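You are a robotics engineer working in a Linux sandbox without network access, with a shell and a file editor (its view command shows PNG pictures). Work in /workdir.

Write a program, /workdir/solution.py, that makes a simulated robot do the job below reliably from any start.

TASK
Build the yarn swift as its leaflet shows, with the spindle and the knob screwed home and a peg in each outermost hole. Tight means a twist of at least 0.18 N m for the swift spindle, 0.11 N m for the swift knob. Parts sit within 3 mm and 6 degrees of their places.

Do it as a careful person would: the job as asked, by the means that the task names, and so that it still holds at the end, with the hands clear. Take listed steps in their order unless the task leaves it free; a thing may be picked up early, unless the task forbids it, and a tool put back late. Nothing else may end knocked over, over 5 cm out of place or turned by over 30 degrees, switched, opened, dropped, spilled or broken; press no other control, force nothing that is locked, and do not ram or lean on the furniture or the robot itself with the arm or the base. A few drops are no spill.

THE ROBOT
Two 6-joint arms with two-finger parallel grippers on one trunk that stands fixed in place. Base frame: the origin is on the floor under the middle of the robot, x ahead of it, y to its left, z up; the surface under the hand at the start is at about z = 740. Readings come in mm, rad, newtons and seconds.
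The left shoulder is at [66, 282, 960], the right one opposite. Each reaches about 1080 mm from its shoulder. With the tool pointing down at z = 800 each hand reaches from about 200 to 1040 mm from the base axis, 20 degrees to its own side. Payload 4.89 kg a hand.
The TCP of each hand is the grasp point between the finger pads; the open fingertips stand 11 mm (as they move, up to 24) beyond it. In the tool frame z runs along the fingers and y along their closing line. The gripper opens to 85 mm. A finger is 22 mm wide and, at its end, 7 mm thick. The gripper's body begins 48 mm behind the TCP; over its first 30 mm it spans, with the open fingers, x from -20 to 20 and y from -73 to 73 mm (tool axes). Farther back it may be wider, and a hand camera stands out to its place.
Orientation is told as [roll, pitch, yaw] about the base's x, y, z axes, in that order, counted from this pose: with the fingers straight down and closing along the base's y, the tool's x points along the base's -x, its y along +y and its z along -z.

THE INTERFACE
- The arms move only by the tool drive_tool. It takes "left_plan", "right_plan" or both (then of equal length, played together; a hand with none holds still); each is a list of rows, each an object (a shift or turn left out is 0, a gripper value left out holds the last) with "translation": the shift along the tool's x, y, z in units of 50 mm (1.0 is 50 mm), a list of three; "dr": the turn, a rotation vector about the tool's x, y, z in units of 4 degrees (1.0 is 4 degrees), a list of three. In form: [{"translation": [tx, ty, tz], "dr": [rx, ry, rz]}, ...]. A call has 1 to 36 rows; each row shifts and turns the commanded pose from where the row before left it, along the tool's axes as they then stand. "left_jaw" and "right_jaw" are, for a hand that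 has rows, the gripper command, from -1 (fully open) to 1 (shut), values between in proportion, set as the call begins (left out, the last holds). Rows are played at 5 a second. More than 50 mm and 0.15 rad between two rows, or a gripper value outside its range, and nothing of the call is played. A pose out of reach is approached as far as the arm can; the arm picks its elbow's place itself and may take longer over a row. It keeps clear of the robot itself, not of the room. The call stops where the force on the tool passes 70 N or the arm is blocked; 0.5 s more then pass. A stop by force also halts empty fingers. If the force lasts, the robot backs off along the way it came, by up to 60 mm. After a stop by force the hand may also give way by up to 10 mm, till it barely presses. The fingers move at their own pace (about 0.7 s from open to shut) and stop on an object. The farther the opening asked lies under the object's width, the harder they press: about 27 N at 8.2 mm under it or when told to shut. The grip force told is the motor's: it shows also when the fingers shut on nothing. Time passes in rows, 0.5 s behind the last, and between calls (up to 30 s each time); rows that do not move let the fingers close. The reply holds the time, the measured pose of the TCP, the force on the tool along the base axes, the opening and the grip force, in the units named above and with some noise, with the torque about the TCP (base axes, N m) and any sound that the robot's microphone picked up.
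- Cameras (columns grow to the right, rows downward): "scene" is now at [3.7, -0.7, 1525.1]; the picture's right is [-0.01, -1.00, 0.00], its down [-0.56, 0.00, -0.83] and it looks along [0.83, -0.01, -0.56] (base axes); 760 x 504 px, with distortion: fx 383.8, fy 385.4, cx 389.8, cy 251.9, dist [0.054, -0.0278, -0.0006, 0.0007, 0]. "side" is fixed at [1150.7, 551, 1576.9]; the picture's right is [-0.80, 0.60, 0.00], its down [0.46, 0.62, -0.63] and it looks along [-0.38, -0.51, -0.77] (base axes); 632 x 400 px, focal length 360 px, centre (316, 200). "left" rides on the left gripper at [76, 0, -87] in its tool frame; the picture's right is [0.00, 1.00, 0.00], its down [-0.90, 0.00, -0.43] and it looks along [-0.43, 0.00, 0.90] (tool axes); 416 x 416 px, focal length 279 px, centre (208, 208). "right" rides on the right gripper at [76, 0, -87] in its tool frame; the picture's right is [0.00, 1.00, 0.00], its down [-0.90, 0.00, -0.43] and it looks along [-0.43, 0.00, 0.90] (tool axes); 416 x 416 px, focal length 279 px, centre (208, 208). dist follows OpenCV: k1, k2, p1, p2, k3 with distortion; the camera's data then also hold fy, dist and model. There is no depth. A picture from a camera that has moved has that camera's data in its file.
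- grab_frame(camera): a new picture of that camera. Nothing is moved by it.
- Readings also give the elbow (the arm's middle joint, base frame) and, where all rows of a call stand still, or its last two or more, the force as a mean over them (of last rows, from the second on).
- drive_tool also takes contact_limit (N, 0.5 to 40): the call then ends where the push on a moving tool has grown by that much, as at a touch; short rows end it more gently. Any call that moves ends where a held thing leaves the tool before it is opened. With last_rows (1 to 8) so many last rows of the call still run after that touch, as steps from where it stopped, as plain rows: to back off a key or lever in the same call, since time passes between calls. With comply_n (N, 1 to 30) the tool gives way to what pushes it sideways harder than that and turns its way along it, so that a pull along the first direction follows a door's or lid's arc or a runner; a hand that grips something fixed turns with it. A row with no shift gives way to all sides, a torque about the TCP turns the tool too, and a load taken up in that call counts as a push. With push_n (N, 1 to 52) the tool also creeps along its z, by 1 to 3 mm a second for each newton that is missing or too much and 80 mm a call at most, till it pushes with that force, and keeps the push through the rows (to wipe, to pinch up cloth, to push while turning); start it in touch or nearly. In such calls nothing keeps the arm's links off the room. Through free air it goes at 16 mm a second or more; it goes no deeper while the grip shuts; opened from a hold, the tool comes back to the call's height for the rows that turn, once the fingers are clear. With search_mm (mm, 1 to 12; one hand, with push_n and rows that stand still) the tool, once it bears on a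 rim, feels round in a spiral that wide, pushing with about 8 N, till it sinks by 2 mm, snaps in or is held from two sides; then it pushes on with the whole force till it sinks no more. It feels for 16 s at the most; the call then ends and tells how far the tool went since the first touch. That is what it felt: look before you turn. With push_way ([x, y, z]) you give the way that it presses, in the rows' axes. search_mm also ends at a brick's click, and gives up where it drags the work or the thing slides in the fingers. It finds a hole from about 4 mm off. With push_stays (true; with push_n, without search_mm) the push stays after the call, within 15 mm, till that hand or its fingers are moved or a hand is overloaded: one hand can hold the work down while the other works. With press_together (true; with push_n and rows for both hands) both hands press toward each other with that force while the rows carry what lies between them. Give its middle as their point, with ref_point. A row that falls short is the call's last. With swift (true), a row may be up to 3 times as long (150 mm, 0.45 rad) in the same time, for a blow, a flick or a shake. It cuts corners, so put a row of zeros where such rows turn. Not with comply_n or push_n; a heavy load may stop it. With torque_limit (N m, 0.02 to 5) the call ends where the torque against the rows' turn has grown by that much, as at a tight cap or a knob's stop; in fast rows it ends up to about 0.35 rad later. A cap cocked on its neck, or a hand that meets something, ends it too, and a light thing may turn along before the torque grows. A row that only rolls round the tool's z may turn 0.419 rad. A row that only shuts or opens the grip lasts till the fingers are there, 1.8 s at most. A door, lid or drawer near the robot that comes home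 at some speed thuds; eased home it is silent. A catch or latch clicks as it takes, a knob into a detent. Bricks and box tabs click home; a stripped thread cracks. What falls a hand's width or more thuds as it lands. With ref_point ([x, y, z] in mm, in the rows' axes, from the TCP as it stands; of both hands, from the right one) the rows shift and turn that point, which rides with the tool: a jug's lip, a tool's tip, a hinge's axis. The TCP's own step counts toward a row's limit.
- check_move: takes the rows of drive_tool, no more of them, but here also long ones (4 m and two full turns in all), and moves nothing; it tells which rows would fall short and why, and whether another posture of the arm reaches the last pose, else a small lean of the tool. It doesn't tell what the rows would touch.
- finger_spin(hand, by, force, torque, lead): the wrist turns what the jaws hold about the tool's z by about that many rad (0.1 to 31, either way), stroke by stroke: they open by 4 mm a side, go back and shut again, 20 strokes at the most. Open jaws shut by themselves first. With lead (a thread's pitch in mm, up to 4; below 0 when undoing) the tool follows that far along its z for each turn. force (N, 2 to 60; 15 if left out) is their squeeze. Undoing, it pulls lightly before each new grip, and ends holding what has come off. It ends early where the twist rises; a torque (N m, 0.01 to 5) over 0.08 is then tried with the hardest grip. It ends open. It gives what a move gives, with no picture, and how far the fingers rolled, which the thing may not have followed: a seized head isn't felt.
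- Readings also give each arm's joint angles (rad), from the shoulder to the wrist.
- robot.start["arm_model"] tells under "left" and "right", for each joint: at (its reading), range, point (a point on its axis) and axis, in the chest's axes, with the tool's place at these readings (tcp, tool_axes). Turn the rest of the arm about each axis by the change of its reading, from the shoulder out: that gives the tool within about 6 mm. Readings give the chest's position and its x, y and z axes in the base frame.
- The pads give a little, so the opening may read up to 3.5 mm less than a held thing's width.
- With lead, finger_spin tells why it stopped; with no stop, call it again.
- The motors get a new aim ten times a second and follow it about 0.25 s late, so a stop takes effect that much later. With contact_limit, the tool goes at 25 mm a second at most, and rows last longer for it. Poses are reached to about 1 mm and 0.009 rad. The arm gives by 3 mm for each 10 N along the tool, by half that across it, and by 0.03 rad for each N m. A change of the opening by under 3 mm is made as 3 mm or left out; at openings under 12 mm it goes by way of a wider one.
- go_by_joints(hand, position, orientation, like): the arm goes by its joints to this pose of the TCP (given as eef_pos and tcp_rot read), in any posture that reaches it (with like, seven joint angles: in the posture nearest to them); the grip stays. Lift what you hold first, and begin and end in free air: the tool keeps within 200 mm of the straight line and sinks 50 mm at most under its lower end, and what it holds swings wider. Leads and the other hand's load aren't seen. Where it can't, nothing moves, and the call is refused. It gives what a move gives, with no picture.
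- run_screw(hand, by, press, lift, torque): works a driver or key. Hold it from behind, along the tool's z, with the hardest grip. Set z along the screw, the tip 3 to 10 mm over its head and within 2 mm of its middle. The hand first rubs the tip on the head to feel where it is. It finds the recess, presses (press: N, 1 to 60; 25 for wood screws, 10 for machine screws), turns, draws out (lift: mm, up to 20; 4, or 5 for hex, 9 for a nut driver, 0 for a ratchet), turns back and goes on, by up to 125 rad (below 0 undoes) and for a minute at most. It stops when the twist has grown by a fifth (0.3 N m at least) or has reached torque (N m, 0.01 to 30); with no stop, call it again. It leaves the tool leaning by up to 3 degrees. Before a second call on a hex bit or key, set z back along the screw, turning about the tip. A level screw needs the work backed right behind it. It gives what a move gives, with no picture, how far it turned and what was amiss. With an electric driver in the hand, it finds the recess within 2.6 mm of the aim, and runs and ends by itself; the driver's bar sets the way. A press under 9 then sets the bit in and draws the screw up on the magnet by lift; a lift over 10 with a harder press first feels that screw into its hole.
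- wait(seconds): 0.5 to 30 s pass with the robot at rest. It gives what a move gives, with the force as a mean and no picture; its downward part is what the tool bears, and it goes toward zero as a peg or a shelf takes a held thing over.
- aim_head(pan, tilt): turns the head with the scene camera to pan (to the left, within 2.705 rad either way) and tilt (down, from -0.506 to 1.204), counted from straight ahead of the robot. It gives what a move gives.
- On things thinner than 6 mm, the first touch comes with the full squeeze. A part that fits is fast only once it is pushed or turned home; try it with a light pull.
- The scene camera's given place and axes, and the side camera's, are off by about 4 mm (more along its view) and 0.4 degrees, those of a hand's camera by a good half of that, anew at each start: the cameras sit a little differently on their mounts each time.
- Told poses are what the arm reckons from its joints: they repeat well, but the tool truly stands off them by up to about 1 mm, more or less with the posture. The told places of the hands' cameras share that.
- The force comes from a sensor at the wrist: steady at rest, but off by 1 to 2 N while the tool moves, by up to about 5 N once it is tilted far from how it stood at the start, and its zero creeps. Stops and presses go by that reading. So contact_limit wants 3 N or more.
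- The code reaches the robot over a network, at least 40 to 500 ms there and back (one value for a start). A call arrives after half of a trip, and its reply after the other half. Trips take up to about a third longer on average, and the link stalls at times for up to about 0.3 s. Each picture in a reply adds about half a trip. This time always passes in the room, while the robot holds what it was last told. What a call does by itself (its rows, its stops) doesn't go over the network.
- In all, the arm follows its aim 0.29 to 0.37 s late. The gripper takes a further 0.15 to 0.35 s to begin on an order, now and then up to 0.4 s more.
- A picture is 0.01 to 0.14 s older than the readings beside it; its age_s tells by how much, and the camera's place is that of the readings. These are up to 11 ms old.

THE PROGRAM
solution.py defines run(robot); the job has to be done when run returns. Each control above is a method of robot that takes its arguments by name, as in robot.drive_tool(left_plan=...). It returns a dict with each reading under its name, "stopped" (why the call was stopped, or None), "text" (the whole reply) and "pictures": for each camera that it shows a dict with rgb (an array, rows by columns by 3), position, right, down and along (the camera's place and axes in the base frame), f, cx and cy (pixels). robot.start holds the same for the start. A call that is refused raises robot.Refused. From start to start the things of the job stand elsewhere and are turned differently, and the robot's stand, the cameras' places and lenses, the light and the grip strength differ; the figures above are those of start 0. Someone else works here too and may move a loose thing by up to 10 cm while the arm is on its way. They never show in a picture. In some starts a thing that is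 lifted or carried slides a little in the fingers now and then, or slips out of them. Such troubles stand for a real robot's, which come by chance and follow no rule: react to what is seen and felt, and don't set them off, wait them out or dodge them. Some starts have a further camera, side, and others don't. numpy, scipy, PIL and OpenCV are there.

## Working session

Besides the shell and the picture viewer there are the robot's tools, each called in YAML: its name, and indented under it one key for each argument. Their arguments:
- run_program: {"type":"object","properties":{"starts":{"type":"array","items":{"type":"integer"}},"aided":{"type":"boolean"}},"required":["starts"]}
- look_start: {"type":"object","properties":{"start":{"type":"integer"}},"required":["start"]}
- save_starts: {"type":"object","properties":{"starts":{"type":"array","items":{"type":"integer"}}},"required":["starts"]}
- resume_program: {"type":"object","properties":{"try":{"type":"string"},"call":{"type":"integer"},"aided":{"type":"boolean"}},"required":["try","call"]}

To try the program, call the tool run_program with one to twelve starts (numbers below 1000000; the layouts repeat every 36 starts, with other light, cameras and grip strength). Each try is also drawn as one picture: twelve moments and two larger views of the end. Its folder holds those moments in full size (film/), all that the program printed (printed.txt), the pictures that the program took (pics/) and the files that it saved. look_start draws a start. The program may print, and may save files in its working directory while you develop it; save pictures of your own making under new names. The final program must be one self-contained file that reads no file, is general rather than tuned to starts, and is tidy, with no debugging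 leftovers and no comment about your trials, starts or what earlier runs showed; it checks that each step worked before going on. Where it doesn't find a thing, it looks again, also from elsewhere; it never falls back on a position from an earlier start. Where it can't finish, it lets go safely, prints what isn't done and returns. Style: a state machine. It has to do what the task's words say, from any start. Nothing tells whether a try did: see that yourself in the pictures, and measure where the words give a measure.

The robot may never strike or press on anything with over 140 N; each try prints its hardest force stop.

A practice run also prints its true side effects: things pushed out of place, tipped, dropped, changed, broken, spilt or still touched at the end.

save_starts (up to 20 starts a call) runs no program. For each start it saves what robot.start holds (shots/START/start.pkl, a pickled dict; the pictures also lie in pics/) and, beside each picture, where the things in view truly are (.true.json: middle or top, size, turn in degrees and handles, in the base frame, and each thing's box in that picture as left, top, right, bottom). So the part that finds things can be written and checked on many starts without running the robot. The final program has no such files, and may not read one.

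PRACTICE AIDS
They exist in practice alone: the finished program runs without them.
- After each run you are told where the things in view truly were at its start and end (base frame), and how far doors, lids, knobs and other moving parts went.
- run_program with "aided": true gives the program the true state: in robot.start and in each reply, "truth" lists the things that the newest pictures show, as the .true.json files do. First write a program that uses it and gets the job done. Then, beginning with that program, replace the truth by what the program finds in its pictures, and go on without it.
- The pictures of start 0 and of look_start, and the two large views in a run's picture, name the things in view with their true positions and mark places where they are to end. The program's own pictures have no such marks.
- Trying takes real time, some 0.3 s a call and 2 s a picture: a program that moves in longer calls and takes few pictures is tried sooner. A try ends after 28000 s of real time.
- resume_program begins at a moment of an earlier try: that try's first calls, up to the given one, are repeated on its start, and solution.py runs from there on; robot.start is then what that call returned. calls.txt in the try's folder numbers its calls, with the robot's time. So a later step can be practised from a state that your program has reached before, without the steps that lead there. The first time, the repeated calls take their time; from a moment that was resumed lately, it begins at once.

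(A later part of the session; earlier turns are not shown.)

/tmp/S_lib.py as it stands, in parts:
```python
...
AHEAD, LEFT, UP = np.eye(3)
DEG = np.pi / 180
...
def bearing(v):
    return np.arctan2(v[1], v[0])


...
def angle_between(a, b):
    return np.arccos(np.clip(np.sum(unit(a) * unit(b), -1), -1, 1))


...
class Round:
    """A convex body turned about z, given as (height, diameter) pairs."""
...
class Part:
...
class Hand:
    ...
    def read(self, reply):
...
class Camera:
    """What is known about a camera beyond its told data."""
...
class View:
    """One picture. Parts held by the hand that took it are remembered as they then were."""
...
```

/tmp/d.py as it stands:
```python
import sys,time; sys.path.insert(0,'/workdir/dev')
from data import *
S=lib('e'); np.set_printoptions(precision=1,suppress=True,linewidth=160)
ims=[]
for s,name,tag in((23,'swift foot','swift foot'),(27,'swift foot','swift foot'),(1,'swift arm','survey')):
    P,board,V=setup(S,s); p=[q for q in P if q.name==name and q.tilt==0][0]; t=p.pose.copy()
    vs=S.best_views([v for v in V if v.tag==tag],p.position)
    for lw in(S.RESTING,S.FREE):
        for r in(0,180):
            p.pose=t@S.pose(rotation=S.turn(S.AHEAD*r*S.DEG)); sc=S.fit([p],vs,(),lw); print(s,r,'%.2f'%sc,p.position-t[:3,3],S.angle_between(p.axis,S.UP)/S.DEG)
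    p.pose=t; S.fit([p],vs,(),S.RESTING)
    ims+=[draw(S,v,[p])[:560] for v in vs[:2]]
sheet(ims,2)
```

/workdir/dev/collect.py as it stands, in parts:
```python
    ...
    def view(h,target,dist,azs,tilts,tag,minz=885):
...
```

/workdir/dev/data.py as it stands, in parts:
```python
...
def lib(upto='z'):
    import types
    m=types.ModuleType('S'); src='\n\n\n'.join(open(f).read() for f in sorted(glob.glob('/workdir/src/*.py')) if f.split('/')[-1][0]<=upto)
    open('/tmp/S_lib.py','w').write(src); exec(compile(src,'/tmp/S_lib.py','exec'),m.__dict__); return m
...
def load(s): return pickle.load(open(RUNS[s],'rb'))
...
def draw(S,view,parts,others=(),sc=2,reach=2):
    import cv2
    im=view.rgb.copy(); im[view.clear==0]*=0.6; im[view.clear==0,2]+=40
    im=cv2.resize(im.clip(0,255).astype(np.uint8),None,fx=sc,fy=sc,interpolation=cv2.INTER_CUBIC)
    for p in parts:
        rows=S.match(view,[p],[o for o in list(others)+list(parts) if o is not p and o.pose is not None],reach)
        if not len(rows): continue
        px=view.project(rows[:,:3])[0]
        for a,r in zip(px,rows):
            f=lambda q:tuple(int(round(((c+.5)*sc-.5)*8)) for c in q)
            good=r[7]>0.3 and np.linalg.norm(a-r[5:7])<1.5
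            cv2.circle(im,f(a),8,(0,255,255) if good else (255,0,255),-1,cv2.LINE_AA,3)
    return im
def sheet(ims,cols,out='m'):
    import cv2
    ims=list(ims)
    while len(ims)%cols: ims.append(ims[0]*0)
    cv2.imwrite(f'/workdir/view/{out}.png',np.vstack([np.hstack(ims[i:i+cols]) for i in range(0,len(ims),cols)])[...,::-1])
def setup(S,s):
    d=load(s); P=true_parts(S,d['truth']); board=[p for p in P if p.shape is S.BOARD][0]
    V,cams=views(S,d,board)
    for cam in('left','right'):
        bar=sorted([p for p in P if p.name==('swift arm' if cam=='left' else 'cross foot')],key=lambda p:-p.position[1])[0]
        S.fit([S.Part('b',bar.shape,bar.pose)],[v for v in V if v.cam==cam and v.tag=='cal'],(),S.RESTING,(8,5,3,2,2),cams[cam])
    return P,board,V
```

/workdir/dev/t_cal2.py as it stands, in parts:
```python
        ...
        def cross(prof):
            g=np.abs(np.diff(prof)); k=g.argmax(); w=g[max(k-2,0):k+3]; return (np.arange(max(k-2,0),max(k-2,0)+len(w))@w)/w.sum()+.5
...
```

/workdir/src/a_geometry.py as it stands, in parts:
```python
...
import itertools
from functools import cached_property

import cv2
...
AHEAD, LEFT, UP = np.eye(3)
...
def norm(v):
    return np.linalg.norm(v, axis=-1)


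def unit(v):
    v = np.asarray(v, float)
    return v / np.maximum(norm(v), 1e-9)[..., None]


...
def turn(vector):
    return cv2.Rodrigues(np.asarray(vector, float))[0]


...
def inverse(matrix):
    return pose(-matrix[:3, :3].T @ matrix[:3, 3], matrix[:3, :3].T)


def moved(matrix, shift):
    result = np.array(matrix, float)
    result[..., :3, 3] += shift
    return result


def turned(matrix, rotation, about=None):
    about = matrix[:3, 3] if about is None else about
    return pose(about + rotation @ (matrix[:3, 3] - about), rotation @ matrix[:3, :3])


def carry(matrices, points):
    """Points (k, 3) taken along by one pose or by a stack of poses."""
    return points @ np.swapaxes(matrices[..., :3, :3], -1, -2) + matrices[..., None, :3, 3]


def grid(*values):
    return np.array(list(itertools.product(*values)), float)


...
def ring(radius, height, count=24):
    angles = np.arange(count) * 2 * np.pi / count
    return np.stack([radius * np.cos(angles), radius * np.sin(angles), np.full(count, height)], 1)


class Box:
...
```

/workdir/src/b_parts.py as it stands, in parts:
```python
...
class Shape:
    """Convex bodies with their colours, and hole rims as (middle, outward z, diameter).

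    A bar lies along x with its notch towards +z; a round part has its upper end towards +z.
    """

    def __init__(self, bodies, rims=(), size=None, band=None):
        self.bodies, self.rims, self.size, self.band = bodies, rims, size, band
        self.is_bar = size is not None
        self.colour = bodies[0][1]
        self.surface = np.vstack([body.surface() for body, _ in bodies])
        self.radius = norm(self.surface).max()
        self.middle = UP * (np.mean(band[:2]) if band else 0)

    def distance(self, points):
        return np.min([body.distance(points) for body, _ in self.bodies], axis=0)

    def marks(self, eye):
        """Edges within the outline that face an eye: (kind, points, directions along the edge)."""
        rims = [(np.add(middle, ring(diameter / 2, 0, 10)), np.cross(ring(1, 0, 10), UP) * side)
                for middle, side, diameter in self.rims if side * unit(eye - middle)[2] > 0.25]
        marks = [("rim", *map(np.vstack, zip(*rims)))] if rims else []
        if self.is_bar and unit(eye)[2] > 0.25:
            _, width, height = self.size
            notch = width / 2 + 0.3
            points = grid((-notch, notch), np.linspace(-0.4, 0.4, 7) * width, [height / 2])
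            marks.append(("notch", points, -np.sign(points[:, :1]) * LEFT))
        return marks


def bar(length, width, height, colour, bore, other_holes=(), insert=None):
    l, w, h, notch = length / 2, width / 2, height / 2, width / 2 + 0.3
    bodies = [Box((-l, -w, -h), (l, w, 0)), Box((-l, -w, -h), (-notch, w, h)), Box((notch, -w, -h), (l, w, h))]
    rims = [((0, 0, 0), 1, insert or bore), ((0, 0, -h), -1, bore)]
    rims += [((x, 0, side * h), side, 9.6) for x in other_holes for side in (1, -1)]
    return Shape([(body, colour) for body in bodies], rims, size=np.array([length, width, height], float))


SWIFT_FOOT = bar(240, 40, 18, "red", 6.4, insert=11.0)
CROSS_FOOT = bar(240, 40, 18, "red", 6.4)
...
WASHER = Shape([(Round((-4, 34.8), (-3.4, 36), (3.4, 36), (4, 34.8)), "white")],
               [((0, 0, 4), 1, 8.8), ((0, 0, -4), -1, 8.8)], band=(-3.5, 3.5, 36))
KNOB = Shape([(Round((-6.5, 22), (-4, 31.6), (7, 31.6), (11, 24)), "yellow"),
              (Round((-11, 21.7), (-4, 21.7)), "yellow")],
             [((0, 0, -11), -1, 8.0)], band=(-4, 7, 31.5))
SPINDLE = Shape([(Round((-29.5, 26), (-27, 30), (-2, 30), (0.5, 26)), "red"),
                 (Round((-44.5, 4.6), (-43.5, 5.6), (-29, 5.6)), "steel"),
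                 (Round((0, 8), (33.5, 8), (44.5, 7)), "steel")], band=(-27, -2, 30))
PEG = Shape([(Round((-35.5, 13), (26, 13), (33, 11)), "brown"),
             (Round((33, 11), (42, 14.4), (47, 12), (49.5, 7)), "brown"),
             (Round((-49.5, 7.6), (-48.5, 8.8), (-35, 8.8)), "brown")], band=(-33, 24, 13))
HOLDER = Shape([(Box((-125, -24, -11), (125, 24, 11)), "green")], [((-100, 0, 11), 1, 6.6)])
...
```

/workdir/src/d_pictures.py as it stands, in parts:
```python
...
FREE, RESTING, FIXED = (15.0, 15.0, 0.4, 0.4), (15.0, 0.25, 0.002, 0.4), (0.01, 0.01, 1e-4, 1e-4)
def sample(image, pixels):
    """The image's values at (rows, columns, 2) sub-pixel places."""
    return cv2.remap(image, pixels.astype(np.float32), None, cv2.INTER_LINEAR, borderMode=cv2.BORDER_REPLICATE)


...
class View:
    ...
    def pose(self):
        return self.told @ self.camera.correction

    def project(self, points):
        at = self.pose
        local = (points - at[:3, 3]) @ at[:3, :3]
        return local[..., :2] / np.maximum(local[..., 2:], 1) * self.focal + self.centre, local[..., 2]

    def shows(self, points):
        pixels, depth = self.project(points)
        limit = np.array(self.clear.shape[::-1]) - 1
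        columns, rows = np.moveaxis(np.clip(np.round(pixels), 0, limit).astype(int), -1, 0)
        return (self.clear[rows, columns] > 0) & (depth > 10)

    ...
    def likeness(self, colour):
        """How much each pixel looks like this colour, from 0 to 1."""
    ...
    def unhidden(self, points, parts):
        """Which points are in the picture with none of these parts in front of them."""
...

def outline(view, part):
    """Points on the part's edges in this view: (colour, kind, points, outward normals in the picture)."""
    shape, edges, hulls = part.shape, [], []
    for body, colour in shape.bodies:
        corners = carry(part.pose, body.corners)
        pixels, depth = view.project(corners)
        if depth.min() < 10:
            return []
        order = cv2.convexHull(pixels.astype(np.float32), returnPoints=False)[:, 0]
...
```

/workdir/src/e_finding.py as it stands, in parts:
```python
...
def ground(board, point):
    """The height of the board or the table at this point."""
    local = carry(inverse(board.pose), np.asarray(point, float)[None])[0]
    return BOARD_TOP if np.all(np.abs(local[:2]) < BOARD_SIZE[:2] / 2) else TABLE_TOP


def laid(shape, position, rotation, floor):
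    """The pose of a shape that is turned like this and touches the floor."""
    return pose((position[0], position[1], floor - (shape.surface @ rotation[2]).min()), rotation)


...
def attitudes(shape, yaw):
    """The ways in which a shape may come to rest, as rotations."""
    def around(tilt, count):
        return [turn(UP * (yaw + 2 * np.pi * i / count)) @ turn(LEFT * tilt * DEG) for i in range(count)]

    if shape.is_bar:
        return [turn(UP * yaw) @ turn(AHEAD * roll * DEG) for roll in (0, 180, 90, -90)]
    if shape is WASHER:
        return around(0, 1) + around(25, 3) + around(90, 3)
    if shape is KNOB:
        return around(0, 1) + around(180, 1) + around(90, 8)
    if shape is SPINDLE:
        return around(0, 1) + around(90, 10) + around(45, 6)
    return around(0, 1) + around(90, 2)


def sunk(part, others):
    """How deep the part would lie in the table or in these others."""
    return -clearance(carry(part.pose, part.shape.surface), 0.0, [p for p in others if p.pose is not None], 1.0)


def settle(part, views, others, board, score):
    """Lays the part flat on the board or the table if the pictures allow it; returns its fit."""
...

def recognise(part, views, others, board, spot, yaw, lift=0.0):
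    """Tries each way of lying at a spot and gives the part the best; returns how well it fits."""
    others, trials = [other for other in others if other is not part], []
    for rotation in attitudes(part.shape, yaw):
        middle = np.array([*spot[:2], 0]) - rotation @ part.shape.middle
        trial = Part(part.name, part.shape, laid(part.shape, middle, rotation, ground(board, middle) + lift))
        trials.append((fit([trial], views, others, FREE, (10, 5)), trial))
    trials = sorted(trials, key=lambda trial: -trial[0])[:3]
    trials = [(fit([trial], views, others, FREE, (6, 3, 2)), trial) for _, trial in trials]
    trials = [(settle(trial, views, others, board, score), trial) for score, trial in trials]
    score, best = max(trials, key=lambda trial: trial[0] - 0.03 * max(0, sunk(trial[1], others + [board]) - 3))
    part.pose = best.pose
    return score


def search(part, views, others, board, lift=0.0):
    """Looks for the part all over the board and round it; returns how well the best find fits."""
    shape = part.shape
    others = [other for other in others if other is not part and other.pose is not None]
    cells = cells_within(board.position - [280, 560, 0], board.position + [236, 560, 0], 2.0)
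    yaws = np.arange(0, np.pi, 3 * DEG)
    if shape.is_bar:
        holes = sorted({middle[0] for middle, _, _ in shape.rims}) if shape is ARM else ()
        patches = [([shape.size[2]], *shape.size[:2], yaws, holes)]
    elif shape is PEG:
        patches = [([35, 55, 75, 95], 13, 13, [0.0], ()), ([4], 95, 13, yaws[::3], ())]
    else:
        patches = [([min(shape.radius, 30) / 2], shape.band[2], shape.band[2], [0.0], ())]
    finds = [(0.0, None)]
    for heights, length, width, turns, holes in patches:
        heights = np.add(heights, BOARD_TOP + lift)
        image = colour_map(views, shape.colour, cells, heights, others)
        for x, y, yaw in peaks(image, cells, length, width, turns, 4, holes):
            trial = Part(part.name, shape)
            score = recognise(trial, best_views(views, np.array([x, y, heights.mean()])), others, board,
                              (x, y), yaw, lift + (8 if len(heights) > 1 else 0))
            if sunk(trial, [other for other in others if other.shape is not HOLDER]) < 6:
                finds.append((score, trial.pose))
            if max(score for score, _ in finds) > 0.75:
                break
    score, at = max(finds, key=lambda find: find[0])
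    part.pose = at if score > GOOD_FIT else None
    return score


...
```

View /workdir/view/m.png

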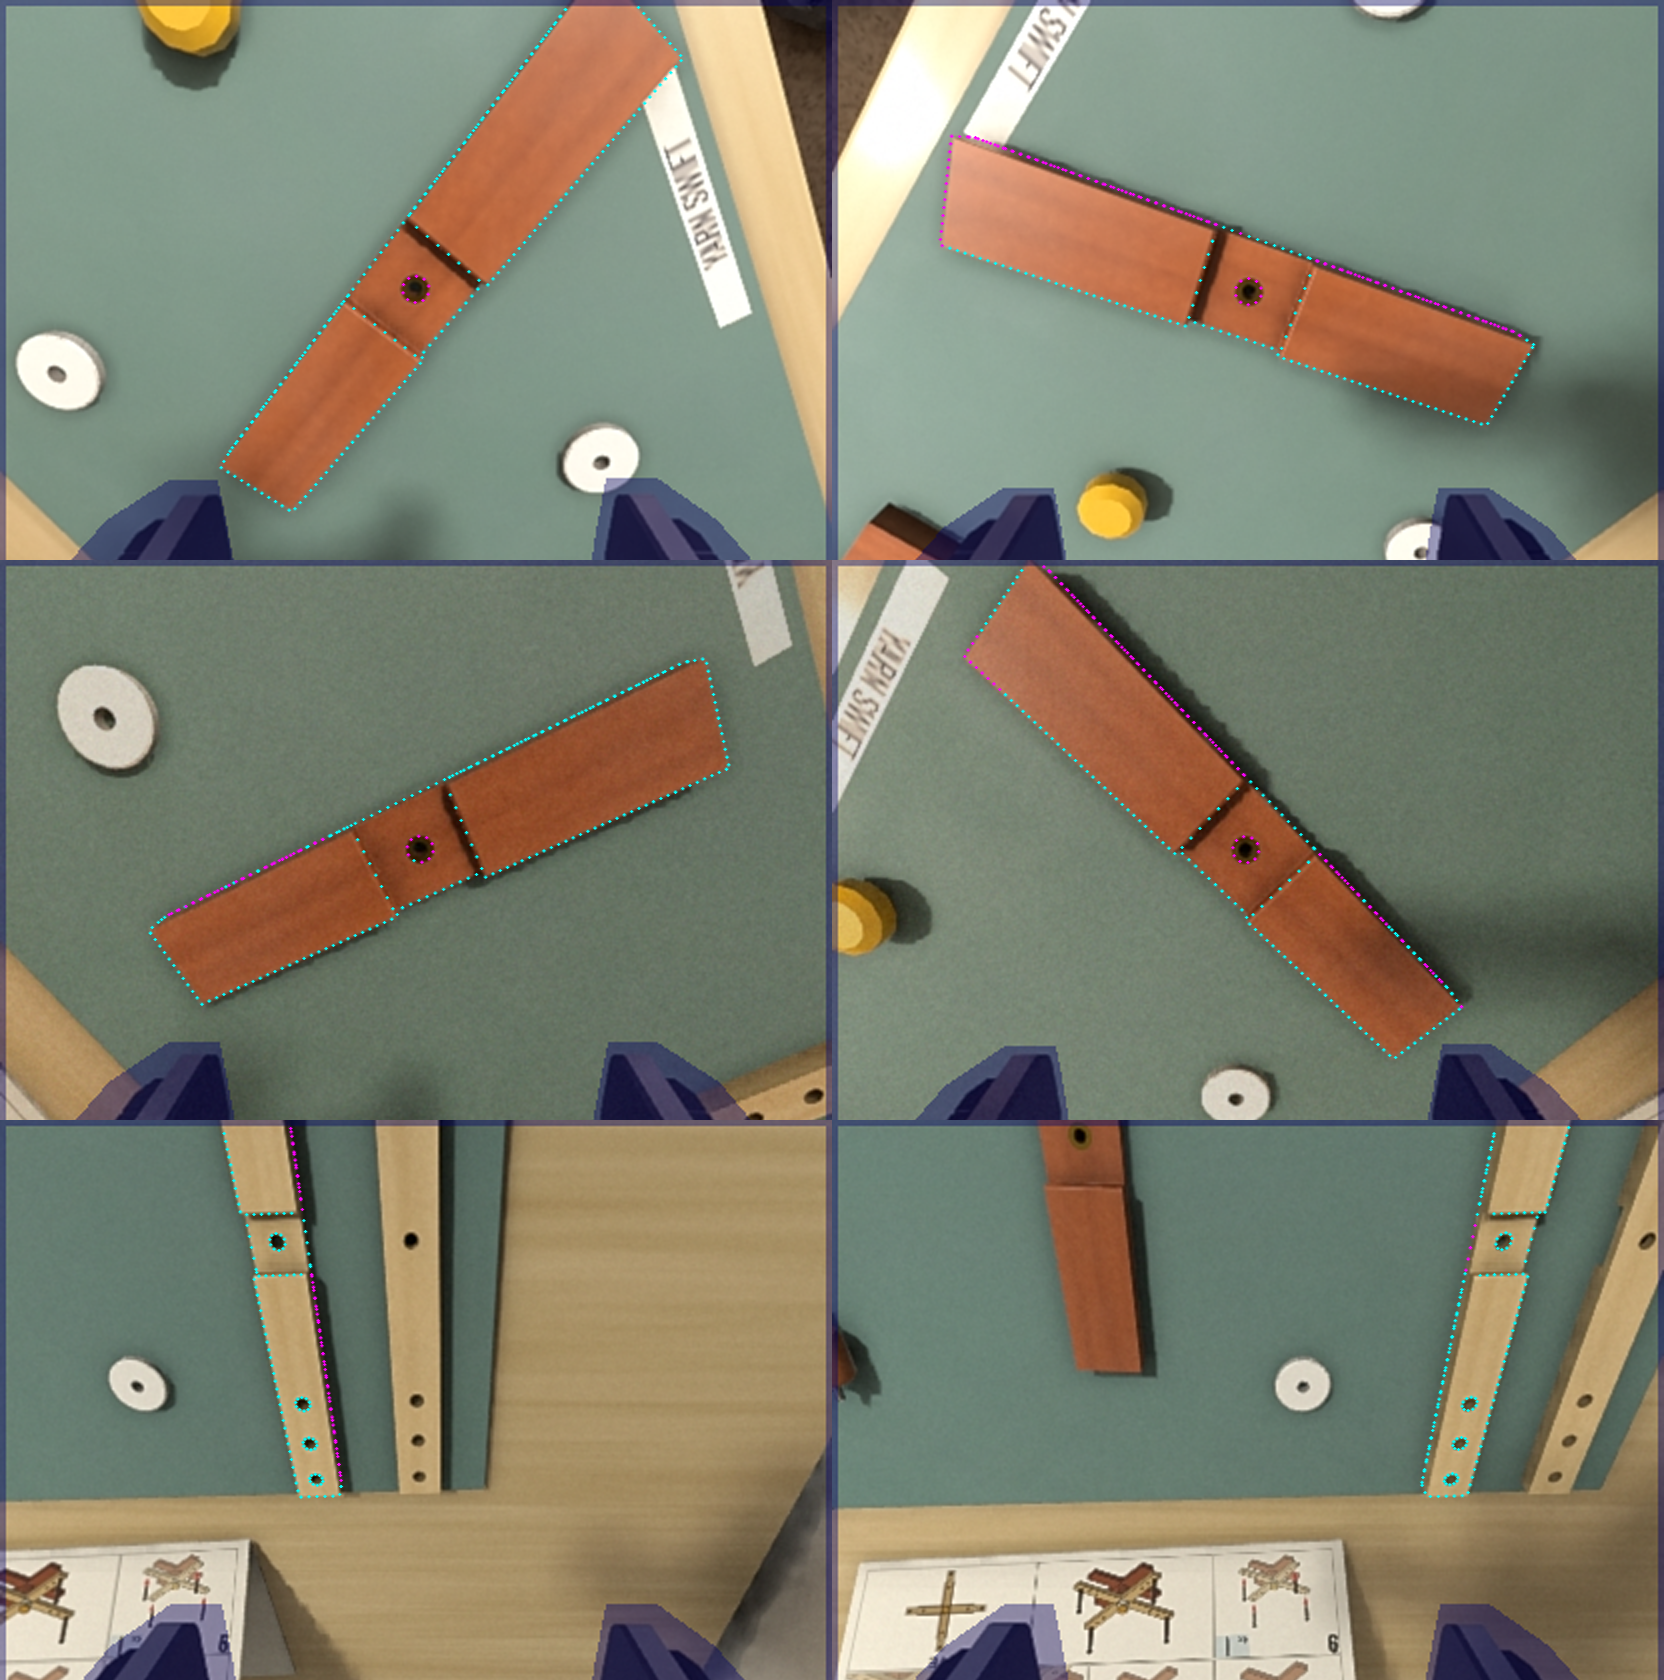

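```bash
cd /workdir; python - <<'E'
s=open('/workdir/src/b_parts.py').read()
s=s.replace("bodies = [Box((-l, -w, -h), (l, w, 0)), Box","bodies = [Box((-notch, -w, -h), (notch, w, 0)), Box")
s=s.replace("insert=11.0","insert=12.4")
a=s.index('    def marks('); b=s.index('def bar(')
s=s[:a]+'''    def marks(self, eye):
        """What an eye sees within the outline: (kind, points, directions along the edge).

        An "inner" edge has to show; at a "blank", where the other face has one, none may.
        """
        marks = [("inner" if diameter > 0 else "blank", np.add(middle, ring(abs(diameter) / 2, 0, 10)),
                  np.cross(ring(1, 0, 10), UP) * side)
                 for middle, side, diameter in self.rims if side * unit(eye - middle)[2] > 0.25]
        if self.is_bar and abs(unit(eye)[2]) > 0.25:
            _, width, height = self.size
            points = grid((-width / 2 - 0.3, width / 2 + 0.3), np.linspace(-0.35, 0.35, 10) * width,
                          [np.sign(eye[2]) * height / 2])
            marks.append(("inner" if eye[2] > 0 else "blank", points, -np.sign(points[:, :1]) * LEFT))
        return [(kind, *(np.vstack([mark[i] for mark in marks if mark[0] == kind]) for i in (1, 2)))
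                for kind in sorted({mark[0] for mark in marks})]


'''+s[b:]
s=s.replace('''    """Convex bodies with their colours, and hole rims as (middle, outward z, diameter).
''','''    """Convex bodies with their colours, and rims as (middle, outward z, diameter; below 0 for no hole).
''')
s=s.replace("[((0, 0, -11), -1, 8.0)], band","[((0, 0, -11), -1, 8.0), ((0, 0, 11), 1, -8.0)], band")
open('/workdir/src/b_parts.py','w').write(s)

s=open('/workdir/src/d_pictures.py').read()
a=s.index('def outline(')
s=s[:a]+'''@dataclass
class Edge:
    """Points along one kind of edge of a part, with their outward normals in a picture.

    slack is the width in pixels of a thin side face, either rim of which may be what shows.
    """
    colour: str
    kind: str
    points: np.ndarray
    normals: np.ndarray
    slack: np.ndarray

    def keep(self, chosen):
        self.points, self.normals, self.slack = self.points[chosen], self.normals[chosen], self.slack[chosen]


def outline(view, part):
    """The edges of the part as this view sees them."""
    shape, edges, hulls = part.shape, [], []
    eye = carry(inverse(part.pose), view.pose[None, :3, 3])[0]
    for body, colour in shape.bodies:
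        pixels, depth = view.project(carry(part.pose, body.corners))
        if depth.min() < 10:
            return []
        order = cv2.convexHull(pixels.astype(np.float32), returnPoints=False)[:, 0]
        order = np.append(order, order[0])
        sides = np.diff(pixels[order], axis=0)
        normals = unit(sides[:, ::-1] * [1, -1])
        hulls.append((normals, np.sum(normals * pixels[order[:-1]], -1)))
        lengths = np.append(0, np.cumsum(norm(sides)))
        places = np.arange(1.5, lengths[-1], max(4.0, lengths[-1] / 150))
        side = np.searchsorted(lengths, places) - 1
        share = (places - lengths[side]) / np.diff(lengths)[side]
        a, b = order[side], order[side + 1]
        share = share * depth[a] / (share * depth[a] + (1 - share) * depth[b])
        local = body.corners[a] + share[:, None] * (body.corners[b] - body.corners[a])
        points, slack = carry(part.pose, local), np.zeros(len(local))
        if shape.is_bar or shape is WASHER:
            local[:, 2] = np.clip(eye[2], body.corners[:, 2].min(), body.corners[:, 2].max())
            slack = np.sum((view.project(points)[0] - view.project(carry(part.pose, local))[0]) * normals[side], -1)
        edges.append(Edge(colour, "outer", points, normals[side], np.where(slack < 7, slack, 0)))
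    for index, edge in enumerate(edges):
        for normals, offsets in hulls[:index] + hulls[index + 1:]:
            edge.keep(((view.project(edge.points)[0] + edge.normals) @ normals.T - offsets).max(-1) > 0.3)
    for kind, points, along in shape.marks(eye):
        points, along = carry(part.pose, points), along @ part.pose[:3, :3].T
        normals = unit((view.project(points + along)[0] - view.project(points)[0])[:, ::-1] * [1, -1])
        edges.append(Edge(shape.colour, kind, points, normals, np.zeros(len(points))))
        edges[-1].keep(view.unhidden(points, [part]))
    return edges


def find_edge(view, edge, reach):
    """Where in the picture each of the edge's points shows, and how plainly (0 to 1)."""
    pixels, normals = view.project(edge.points)[0], edge.normals
    offsets = np.arange(-reach - 3, reach + 4)
    places = pixels[:, None] + offsets[:, None] * normals[:, None]
    along = normals[:, None, ::-1] * [1, -1]
    rgb = sum(sample(view.rgb, places + shift * along) for shift in (-1, 0, 1)) / 3
    like = sum(sample(view.likeness(edge.colour), places + shift * along) for shift in (-1, 1)) / 2
    inside, outside = (like[:, :-6] + like[:, 1:-5]) / 2, (like[:, 5:-1] + like[:, 6:]) / 2
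    contrast = norm(rgb[:, 2:-4] - rgb[:, 4:-2]) / (norm(rgb[:, 2:-4] + rgb[:, 4:-2]) + 60)
    contrast = np.minimum(contrast / 0.08, 1)
    if edge.kind == "blank":
        return pixels, np.clip(0.7 - contrast[:, reach - 2:reach + 3].max(1), 0, 1)
    plain = inside * contrast
    if edge.kind == "outer":
        plain = np.maximum(inside - outside, 0.45 * plain) * (0.5 + 0.5 * contrast)
    rows = np.arange(len(pixels))
    best = np.argmax(plain * np.exp(-0.5 * (offsets[3:-3] / (reach + 0.5)) ** 2), 1)
    window = rgb[rows[:, None], best[:, None] + np.arange(7)]
    slope = np.sum(np.diff(window, axis=1) * unit(window[:, 5] - window[:, 1])[:, None], -1)
    slope = np.maximum(slope - 0.4 * slope[:, 1:5].max(1, keepdims=True), 0) + 1e-6
    offset = offsets[3 + best] + slope @ np.arange(-2.5, 3) / slope.sum(1)
    return pixels + offset[:, None] * normals, plain[rows, best]


class Match:
    """The edge points of some parts that one view sees, and where it shows them."""

    def __init__(self, view, parts, others, reach):
        self.view, edges = view, []
        if view.held and view.hand.held not in parts:
            others = others + [view.held]
        for part in parts:
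            own = outline(view, part)
            if own:
                seen = view.unhidden(np.vstack([edge.points for edge in own]),
                                     [other for other in parts + others if other is not part])
                for edge, chosen in zip(own, np.split(seen, np.cumsum([len(edge.points) for edge in own]))):
                    edge.keep(chosen)
                edges += [edge for edge in own if len(edge.points)]
        self.size = sum(len(edge.points) for edge in edges)
        if edges:
            self.points, self.normals, self.slack = (np.concatenate([getattr(edge, name) for edge in edges])
                                                     for name in ("points", "normals", "slack"))
            self.kinds = np.concatenate([[edge.kind] * len(edge.points) for edge in edges])
            self.found, self.plain = map(np.concatenate, zip(*(find_edge(view, edge, reach) for edge in edges)))

    def errors(self):
        errors = np.sum((self.found - self.view.project(self.points)[0]) * self.normals, -1)
        errors = np.where(errors < -self.slack / 2, errors + self.slack, errors)
        return errors * (self.kinds != "blank")

    def equations(self, middle, scale):
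        """Normal equations for a shift and turn of the parts about middle, and of the camera."""
        at, errors = self.view.pose, self.errors()
        pixels, depth = self.view.project(self.points)
        local = np.column_stack([self.normals * self.view.focal,
                                 np.sum(self.normals * (self.view.centre - pixels), -1)]) / depth[:, None]
        slopes = local @ at[:3, :3].T
        jacobian = np.hstack([slopes, np.cross(self.points - middle, slopes), -local,
                              np.cross(local, (self.points - at[:3, 3]) @ at[:3, :3])])
        weights = np.maximum(self.plain - 0.15, 0) / (1 + (errors / scale) ** 2) ** 2
        weights *= 4 * min(1, 40 / self.size) * (self.kinds != "blank") / (1 + np.minimum(self.slack, 2))
        return jacobian.T @ (weights[:, None] * jacobian), jacobian.T @ (weights * errors)


def fit(parts, views, others=(), leeway=FREE, reaches=(10, 5, 3, 2), calibrate=None):
    """Moves the parts, as one body, onto their edges in the views; returns how well they fit (0 to 1).

    leeway is how far they may be off: level shift, height, tilt and turn about the vertical.
    With calibrate, that camera's mounting is fitted along with them.
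    """
    parts, others = list(parts), [other for other in others if other not in parts and other.pose is not None]
    shift, height, tilt, yaw = leeway
    mounting = [2.5] * 3 + [0.005] * 3 if calibrate else [1e-6] * 6
    stiffness = np.array([shift, shift, height, tilt, tilt, yaw] + mounting) ** -2.0
    total = np.zeros(12)
    for reach in reaches:
        matches = [match for match in (Match(view, parts, others, reach) for view in views) if match.size]
        if sum(match.size for match in matches) < 8:
            return 0.0
        for scale in (0.7 * reach, 0.45 * reach, 0.3 * reach):
            middle = parts[0].position
            normal, right = map(sum, zip(*(match.equations(middle, scale) for match in matches)))
            step = np.linalg.solve(normal + np.diag(stiffness), right - stiffness * total)
            total += step
            change = moved(turned(np.eye(4), turn(step[3:6]), middle), step[:3])
            for part in parts:
                part.pose = change @ part.pose
            for match in matches:
                match.points = carry(change, match.points)
            if calibrate:
                calibrate.correction = calibrate.correction @ pose(step[6:9], turn(step[9:]))
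    support = np.concatenate([np.minimum(match.plain / 0.5, 1) / (1 + (match.errors() / 1.5) ** 4)
                              for match in matches])
    outer = np.concatenate([match.kinds == "outer" for match in matches])
    weights = np.where(outer, 1, np.clip(0.4 * outer.sum() / max((~outer).sum(), 1), 1, 4))
    return float(support @ weights / (weights.sum() + 4))
'''
open('/workdir/src/d_pictures.py','w').write(s)
s=open('/workdir/src/a_geometry.py').read()
s=s.replace("from functools import cached_property\n","from dataclasses import dataclass\n")
open('/workdir/src/a_geometry.py','w').write(s)
s=open('/workdir/dev/data.py').read()
s=s.replace('''        rows=S.match(view,[p],[o for o in list(others)+list(parts) if o is not p and o.pose is not None],reach)
        if not len(rows): continue
        px=view.project(rows[:,:3])[0]
        for a,r in zip(px,rows):''','''        m=S.Match(view,[p],[o for o in list(others)+list(parts) if o is not p and o.pose is not None],reach)
        if not m.size: continue
        px=view.project(m.points)[0]
        for a,pl,e in zip(px,m.plain,m.errors()):''').replace("good=r[7]>0.3 and np.linalg.norm(a-r[5:7])<1.5","good=pl>0.3 and abs(e)<1.5")
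s=s.replace("m=types.ModuleType('S');","m=types.ModuleType('S'); sys.modules['S']=m;")
open('/workdir/dev/data.py','w').write(s)
E
python /tmp/d.py; ls runs/016_start0/ runs/016_start0/pics
```

```text
23 0 0.87 [-0.6  0.5 -0.4] 0.016897606422002893
23 180 0.63 [-0.4  0.5 -0.4] 179.9950886638518
23 0 0.87 [-0.6  0.5 -0.9] 0.14838558100684954
23 180 0.64 [-0.5  0.5 -0.9] 179.43921420983503
27 0 0.87 [-1.2  0.7 -0.1] 0.014397878876703477
27 180 0.66 [-1.1  0.7 -0.1] 179.97093370279165
27 0 0.88 [-1.2  0.7 -0.2] 0.4967962923441924
27 180 0.65 [-0.9  0.7 -0.2] 179.45117412224104
1 0 0.96 [-1.5  1.1  0.1] 0.006904692455076064
1 180 0.79 [-1.2  1.1  0.1] 179.9848476209538
1 0 0.95 [-1.5  1.1  0.1] 1.559350674390696
1 180 0.77 [-1.3  1.3  0. ] 176.50028742260716
runs/016_start0/:
calls.txt
film
film.png
knobside.pkl
peggrip.pkl
pegheld.pkl
pegside.pkl
pegside2.pkl
pegtop.pkl
pics
printed.txt
solution.py
washside.pkl

runs/016_start0/pics:
000_left.json
000_left.png
000_right.json
000_right.png
000_scene.json
000_scene.png
000_side.json
000_side.png
001_scene.json
001_scene.png
003_right.json
003_right.png
006_right.json
006_right.png
010_right.json
010_right.png
015_right.json
015_right.png
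016_scene.json
016_scene.png
020_left.json
020_left.png
047_scene.json
047_scene.png
048_scene.json
048_scene.png
050_right.json
050_right.png
051_scene.json
051_scene.png
053_right.json
053_right.png
```

```bash
cd /workdir; python - <<'E'
import pickle,cv2,numpy as np
ims=[]
for n in('knobside','pegside2','pegheld'):
    p=pickle.load(open(f'runs/016_start0/{n}.pkl','rb'))['pic']; im=np.array(p['rgb']).astype(int)
    if n=='knobside':
        m=(im[...,0]>150)&(im[...,2]<0.42*im[...,1]); ys,xs=np.nonzero(m); cy,cx=int(np.median(ys)),int(np.median(xs)); cy=max(cy,52);cx=max(cx,52)
        ims.append(cv2.resize(im[cy-52:cy+52,cx-52:cx+52].astype(np.uint8),(624,624),interpolation=cv2.INTER_CUBIC)); print(p['position'],p['along'])
    else: ims.append(cv2.resize(im.astype(np.uint8),(624,624),interpolation=cv2.INTER_CUBIC))
cv2.imwrite('view/m.png',np.hstack(ims)[...,::-1])
E
```

```text
[ 739.8 -208.   815.7] [ 0.0021  0.9001 -0.4358]
```

View /workdir/view/m.png

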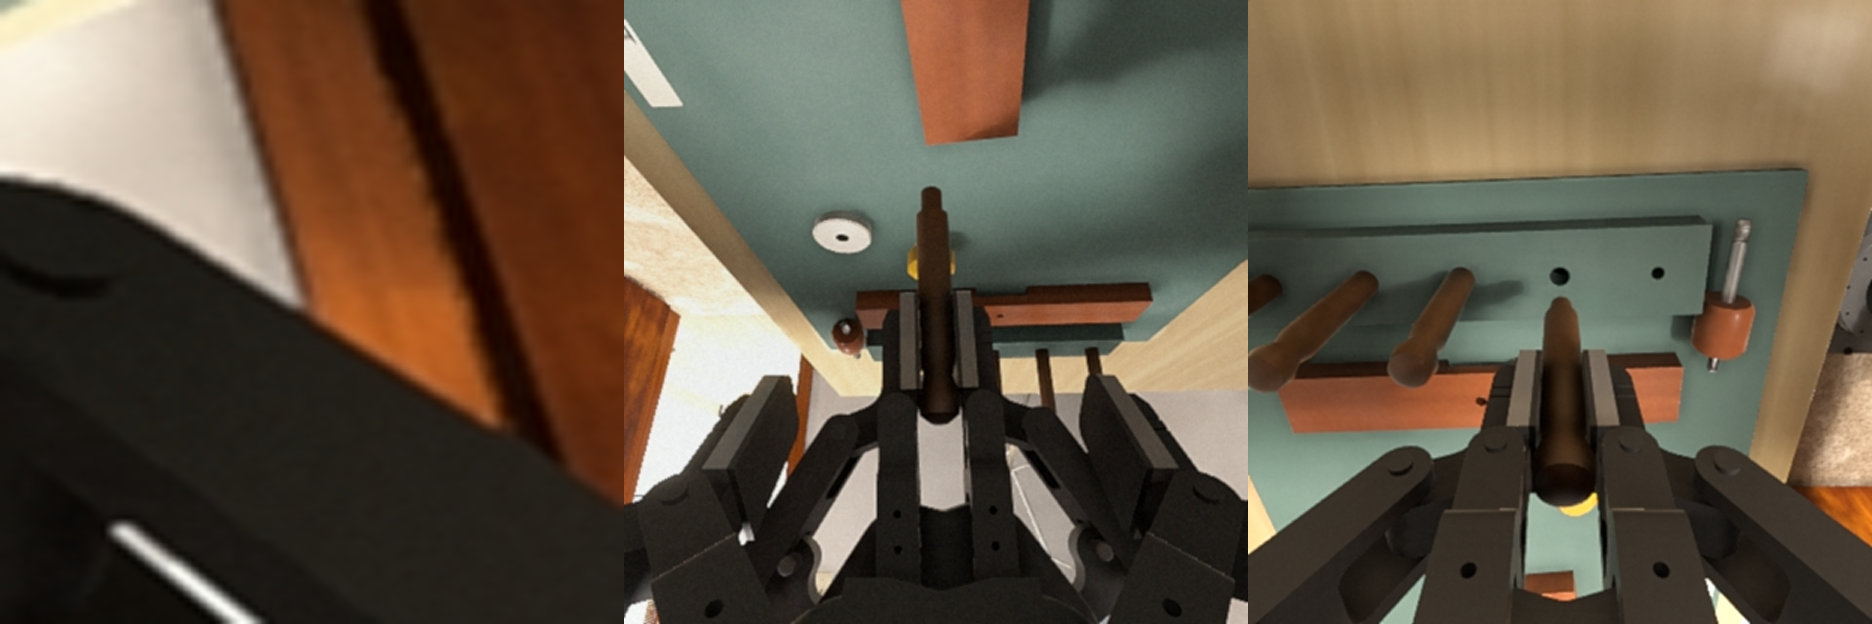

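```bash
cd /workdir; python - <<'E'
import sys; sys.path.insert(0,'dev')
from data import *
import cv2
S=lib('e')
d=pickle.load(open('runs/016_start0/knobside.pkl','rb'))
board=S.Part('b',S.BOARD,S.pose((788,72,744.5)))
v=S.View(d['pic'],S.Camera(),board); k=S.Part('k',S.KNOB,S.pose((739,-101,760)))
print(S.fit([k],[v],(),S.FREE),k.position,S.angle_between(k.axis,S.UP)/S.DEG)
im=draw(S,v,[k],sc=6); c=(v.project(k.position)[0]*6).astype(int)
cv2.imwrite('view/m.png',im[c[1]-300:c[1]+300,c[0]-330:c[0]+330,::-1])
E
```

```text
0.6375447263934467 [742.33115762 -88.70507383 761.15660086] 9.97278662084745
```

View /workdir/view/m.png

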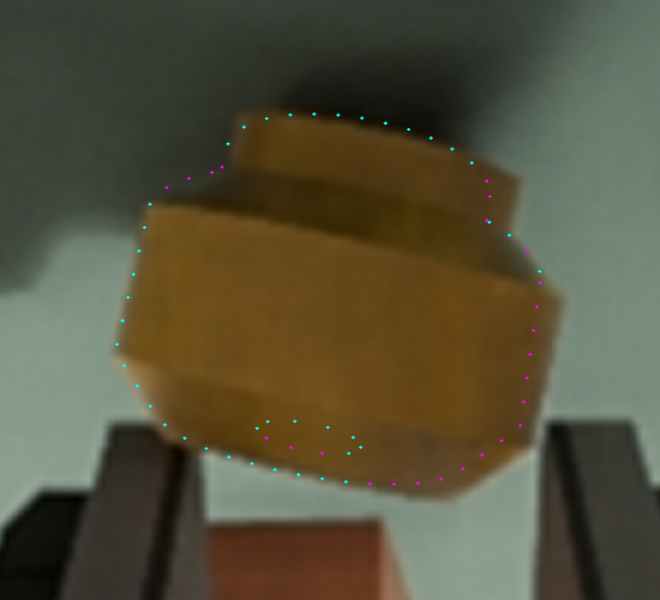

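```bash
cd /workdir; python - <<'E'
s=open('/workdir/src/b_parts.py').read()
s=s.replace('''Round((-6.5, 22), (-4, 31.6), (7, 31.6), (11, 24)), "yellow"),
              (Round((-11, 21.7), (-4, 21.7)), "yellow")]''','''Round((-6.6, 21), (-3.4, 31.7), (7.4, 31.7), (11, 21.2)), "yellow"),
              (Round((-11, 21), (-4, 21)), "yellow")]''').replace("band=(-4, 7, 31.5)","band=(-3.4, 7.4, 31.5)")
open('/workdir/src/b_parts.py','w').write(s)
s=open('/workdir/src/e_finding.py').read()
a=s.index('def recognise('); b=s.index('def search(')
s=s[:a]+'''def oddness(part, others):
    """How much a fit counts less because the part would hardly rest like this."""
    tilt = angle_between(part.axis, UP) / DEG
    restful = (0, 90) if part.shape in (PEG, SPINDLE) else (0, 90, 180)
    leaning = min(min(abs(tilt - rest) for rest in restful) / 25, 1)
    return 0.08 * leaning + 0.03 * max(sunk(part, others) - 3, 0)


def recognise(part, views, others, board, spot, yaw, lift=0.0):
    """Tries each way of lying at a spot and gives the part the best; returns how well it fits."""
    others = [other for other in others if other is not part and other.pose is not None]
    solid = [other for other in others if other.shape is not HOLDER or part.shape is not PEG] + [board]
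    trials = []
    for rotation in attitudes(part.shape, yaw):
        middle = np.array([*spot[:2], 0]) - rotation @ part.shape.middle
        trial = Part(part.name, part.shape, laid(part.shape, middle, rotation, ground(board, middle) + lift))
        trials.append((fit([trial], views, others, FREE, (10, 5)) - oddness(trial, solid), trial))
    finalists = []
    for _, trial in sorted(trials, key=lambda trial: -trial[0])[:4]:
        score = settle(trial, views, others, board, fit([trial], views, others, FREE, (6, 3, 2)))
        finalists.append((score - oddness(trial, solid), trial.pose))
    score, part.pose = max(finalists, key=lambda finalist: finalist[0])
    return score


'''+s[b:]
s=s.replace('''            if sunk(trial, [other for other in others if other.shape is not HOLDER]) < 6:
                finds.append((score, trial.pose))
''','''            finds.append((score, trial.pose))
''')
s=s.replace('''        return [turn(UP * yaw) @ turn(AHEAD * roll * DEG) for roll in (0, 180, 90, -90)]''','''        return [turn(UP * yaw) @ turn(AHEAD * roll * DEG) for roll in (0, 180, 25, -25, 155, -155, 90, -90)]''')
open('/workdir/src/e_finding.py','w').write(s)
E
python dev/t_find.py
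```

```text
== 1 board 0.92 [-0.9 -0.2  0.4]
 | foot 0.98 e1 | cross 0.91 e1 | arm 0.98 e2 | arm 1.00 e2 | peg 0.89 e2 | peg 0.89 e2 | peg 0.84 e2 | peg 0.83 e3 | spindle 0.81 e1 t87/90 | washer 0.94 e2 | washer 0.95 e2 | knob 0.82 e2 t99/90 | holder 1.00 e1 10.4s
close | foot 0.89 e1 | spindle 0.88 e1 | washer 0.90 e1 | washer 0.92 e2 | knob 0.87 e1 t84/90
== 12 board 0.92 [-1.3  0.   0.5]
 | foot 0.84 e3 | cross 0.97 e3 | arm 0.87 e1 | arm 0.99 e1 | peg 0.84 e3 | peg 0.83 e4 | peg 0.89 e3 | peg 0.83 e3 | spindle 0.63 e5 t38/44 | washer 0.91 e1 | washer 0.88 e1 | knob 0.77 e5 t80/90 | holder 1.00 e2 10.0s
close | foot 0.92 e1 | spindle 0.68 e6 t32/44 | washer 0.90 e1 | washer 0.89 e1 | knob 0.73 e5 t0/90
== 13 board 0.84 [-0.1 -1.5  0.2]
 | foot 0.98 e1 | cross 0.83 e0 | arm 0.97 e1 | arm 0.99 e1 | peg 0.84 e2 | peg 0.82 e3 | peg 0.84 e5 | peg 0.85 e3 | spindle 0.81 e2 | washer 0.94 e1 | washer 0.93 e0 | knob 0.89 e1 | holder 1.00 e0 10.9s
close | foot 0.90 e1 | spindle 0.87 e2 | washer 0.86 e1 | washer 0.88 e1 | knob 0.93 e1
== 17 board 0.86 [-1.5 -0.7  0.6]
 | foot 0.96 e1 | cross 0.87 e2 | arm 1.00 e1 | arm 0.99 e1 | peg 0.81 e3 | peg 0.83 e3 | peg 0.81 e3 | peg 0.87 e3 | spindle 0.74 e3 | washer 0.91 e2 | washer 0.89 e1 | knob 0.90 e3 t0/5 | holder 1.00 e2 10.3s
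close | foot 0.89 e1 | spindle 0.80 e2 | washer 0.90 e2 | washer 0.89 e1 | knob 0.91 e2 t0/5
== 19 board 0.76 [-0.1 -2.1  0.4]
 | foot 0.99 e1 | cross 0.69 e1 | arm 0.99 e2 | arm 1.00 e2 | peg 0.87 e3 | peg 0.85 e3 | peg 0.88 e3 | peg 0.85 e3 | spindle 0.83 e2 | washer 0.96 e1 | washer 0.95 e1 | knob 0.88 e1 | holder 1.00 e1 10.4s
close | foot 0.73 e1 | spindle 0.85 e2 | washer 0.89 e2 | washer 0.90 e2 | knob 0.94 e1
== 23 board 0.89 [-0.2  0.6  0.3]
 | foot 0.99 e1 | cross 0.91 e1 | arm 1.00 e1 | arm 0.97 e1 | peg 0.84 e2 | peg 0.87 e2 | peg 0.87 e2 | peg 0.86 e3 | spindle 0.78 e2 t94/90 | washer 0.93 e1 | washer 0.94 e1 | knob 0.95 e1 | holder 1.00 e1 11.4s
close | foot 0.89 e1 | spindle 0.83 e1 | washer 0.78 e0 | washer 0.91 e1 | knob 0.91 e1
== 27 board 0.83 [-1.   0.   0.5]
 | foot 0.99 e1 | cross 0.84 e1 | arm 0.98 e2 | arm 0.99 e2 | peg 0.80 e3 | peg 0.83 e3 | peg 0.88 e3 | peg 0.90 e3 | spindle 0.65 e42 t13/90 | washer 0.86 e1 | washer 0.93 e2 | knob 0.85 e1 | holder 1.00 e1 9.1s
close | foot 0.89 e1 | spindle 0.72 e1 | washer 0.92 e2 | washer 0.89 e1 | knob 0.91 e1
== 5 board 0.86 [ 0.8 -2.2  0.4]
 | foot 1.00 e1 | cross 0.90 e2 | arm 0.97 e2 | arm 0.99 e2 | peg 0.87 e2 | peg 0.89 e2 | peg 0.83 e3 | peg 0.84 e3 | spindle 0.84 e1 | washer 0.93 e2 | washer 0.80 e2 t18/22 | knob 0.93 e1 | holder 1.00 e1 9.6s
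close | foot 0.91 e2 | spindle 0.89 e2 | washer 0.93 e1 | washer 0.79 e2 | knob 0.93 e1
```

```bash
cd /workdir; cat > /tmp/d.py <<'E'
import sys,time; sys.path.insert(0,'/workdir/dev')
from data import *
import cv2
S=lib('e'); np.set_printoptions(precision=1,suppress=True,linewidth=160)
ims=[]
for s,name in((12,'swift knob'),(12,'swift spindle'),(27,'swift spindle')):
    P,board,V=setup(S,s); p=[q for q in P if q.name==name][0]; t=p.pose.copy(); oth=[q for q in P if q is not p and q is not board and q.tilt in(0,180)]
    vs=[v for v in V if v.tag==name]; res=[]
    for r in S.attitudes(p.shape,0):
        q=S.Part('q',p.shape,S.pose(t[:3,3],r)); S.fit([q],vs,oth); sc=S.fit([q],vs,oth,S.FREE,(3,2)); res.append((sc,q))
    res.sort(key=lambda r:-r[0])
    for sc,q in res[:5]: print(s,'%.2f'%sc,'odd %.2f'%S.oddness(q,oth+[board]),q.position-t[:3,3],'tilt %.0f az %.0f'%(S.angle_between(q.axis,S.UP)/S.DEG,S.bearing(q.axis)/S.DEG))
    for v in vs:
        ims.append(draw(S,v,[res[0][1]],oth,sc=4)[584-200:584+200,832-200:832+200])
        l=cv2.resize(np.dstack([v.likeness(p.shape.colour),v.likeness('steel'),v.likeness('steel')]),None,fx=4,fy=4)[584-200:584+200,832-200:832+200]; ims.append((l*255).astype(np.uint8))
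sheet(ims,4)
E
python /tmp/d.py
```

```text
12 0.75 odd 0.03 [-2.1 -0.  -2.8] tilt 10 az 167
12 0.63 odd 0.03 [-1.8 -0.2  2.8] tilt 81 az 171
12 0.63 odd 0.05 [-3.1 -0.1  0.9] tilt 106 az 10
12 0.63 odd 0.05 [-2.1  0.7  2. ] tilt 73 az -148
12 0.57 odd 0.04 [-3.9  1.   3.5] tilt 102 az -39
12 0.85 odd 0.08 [-1.  -0.8  0. ] tilt 43 az 86
12 0.84 odd 0.08 [-0.9 -0.9  0.1] tilt 43 az 86
12 0.73 odd 0.08 [-0.7 -1.8  1.7] tilt 39 az 84
12 0.55 odd 0.17 [  2.3   0.5 -19.3] tilt 126 az 71
12 0.52 odd 0.69 [  3.4  -3.  -22.8] tilt 12 az 113
27 0.75 odd 0.00 [ 0.3 -0.5 -0.1] tilt 90 az 115
27 0.73 odd 0.00 [ 0.4 -0.4 -0.3] tilt 90 az 115
27 0.72 odd 0.00 [ 0.4 -0.4 -0.1] tilt 90 az 115
27 0.67 odd 0.16 [ 1.1 -3.2  5.8] tilt 60 az 118
27 0.65 odd 0.16 [ 0.9 -2.9  6.7] tilt 56 az 118
```

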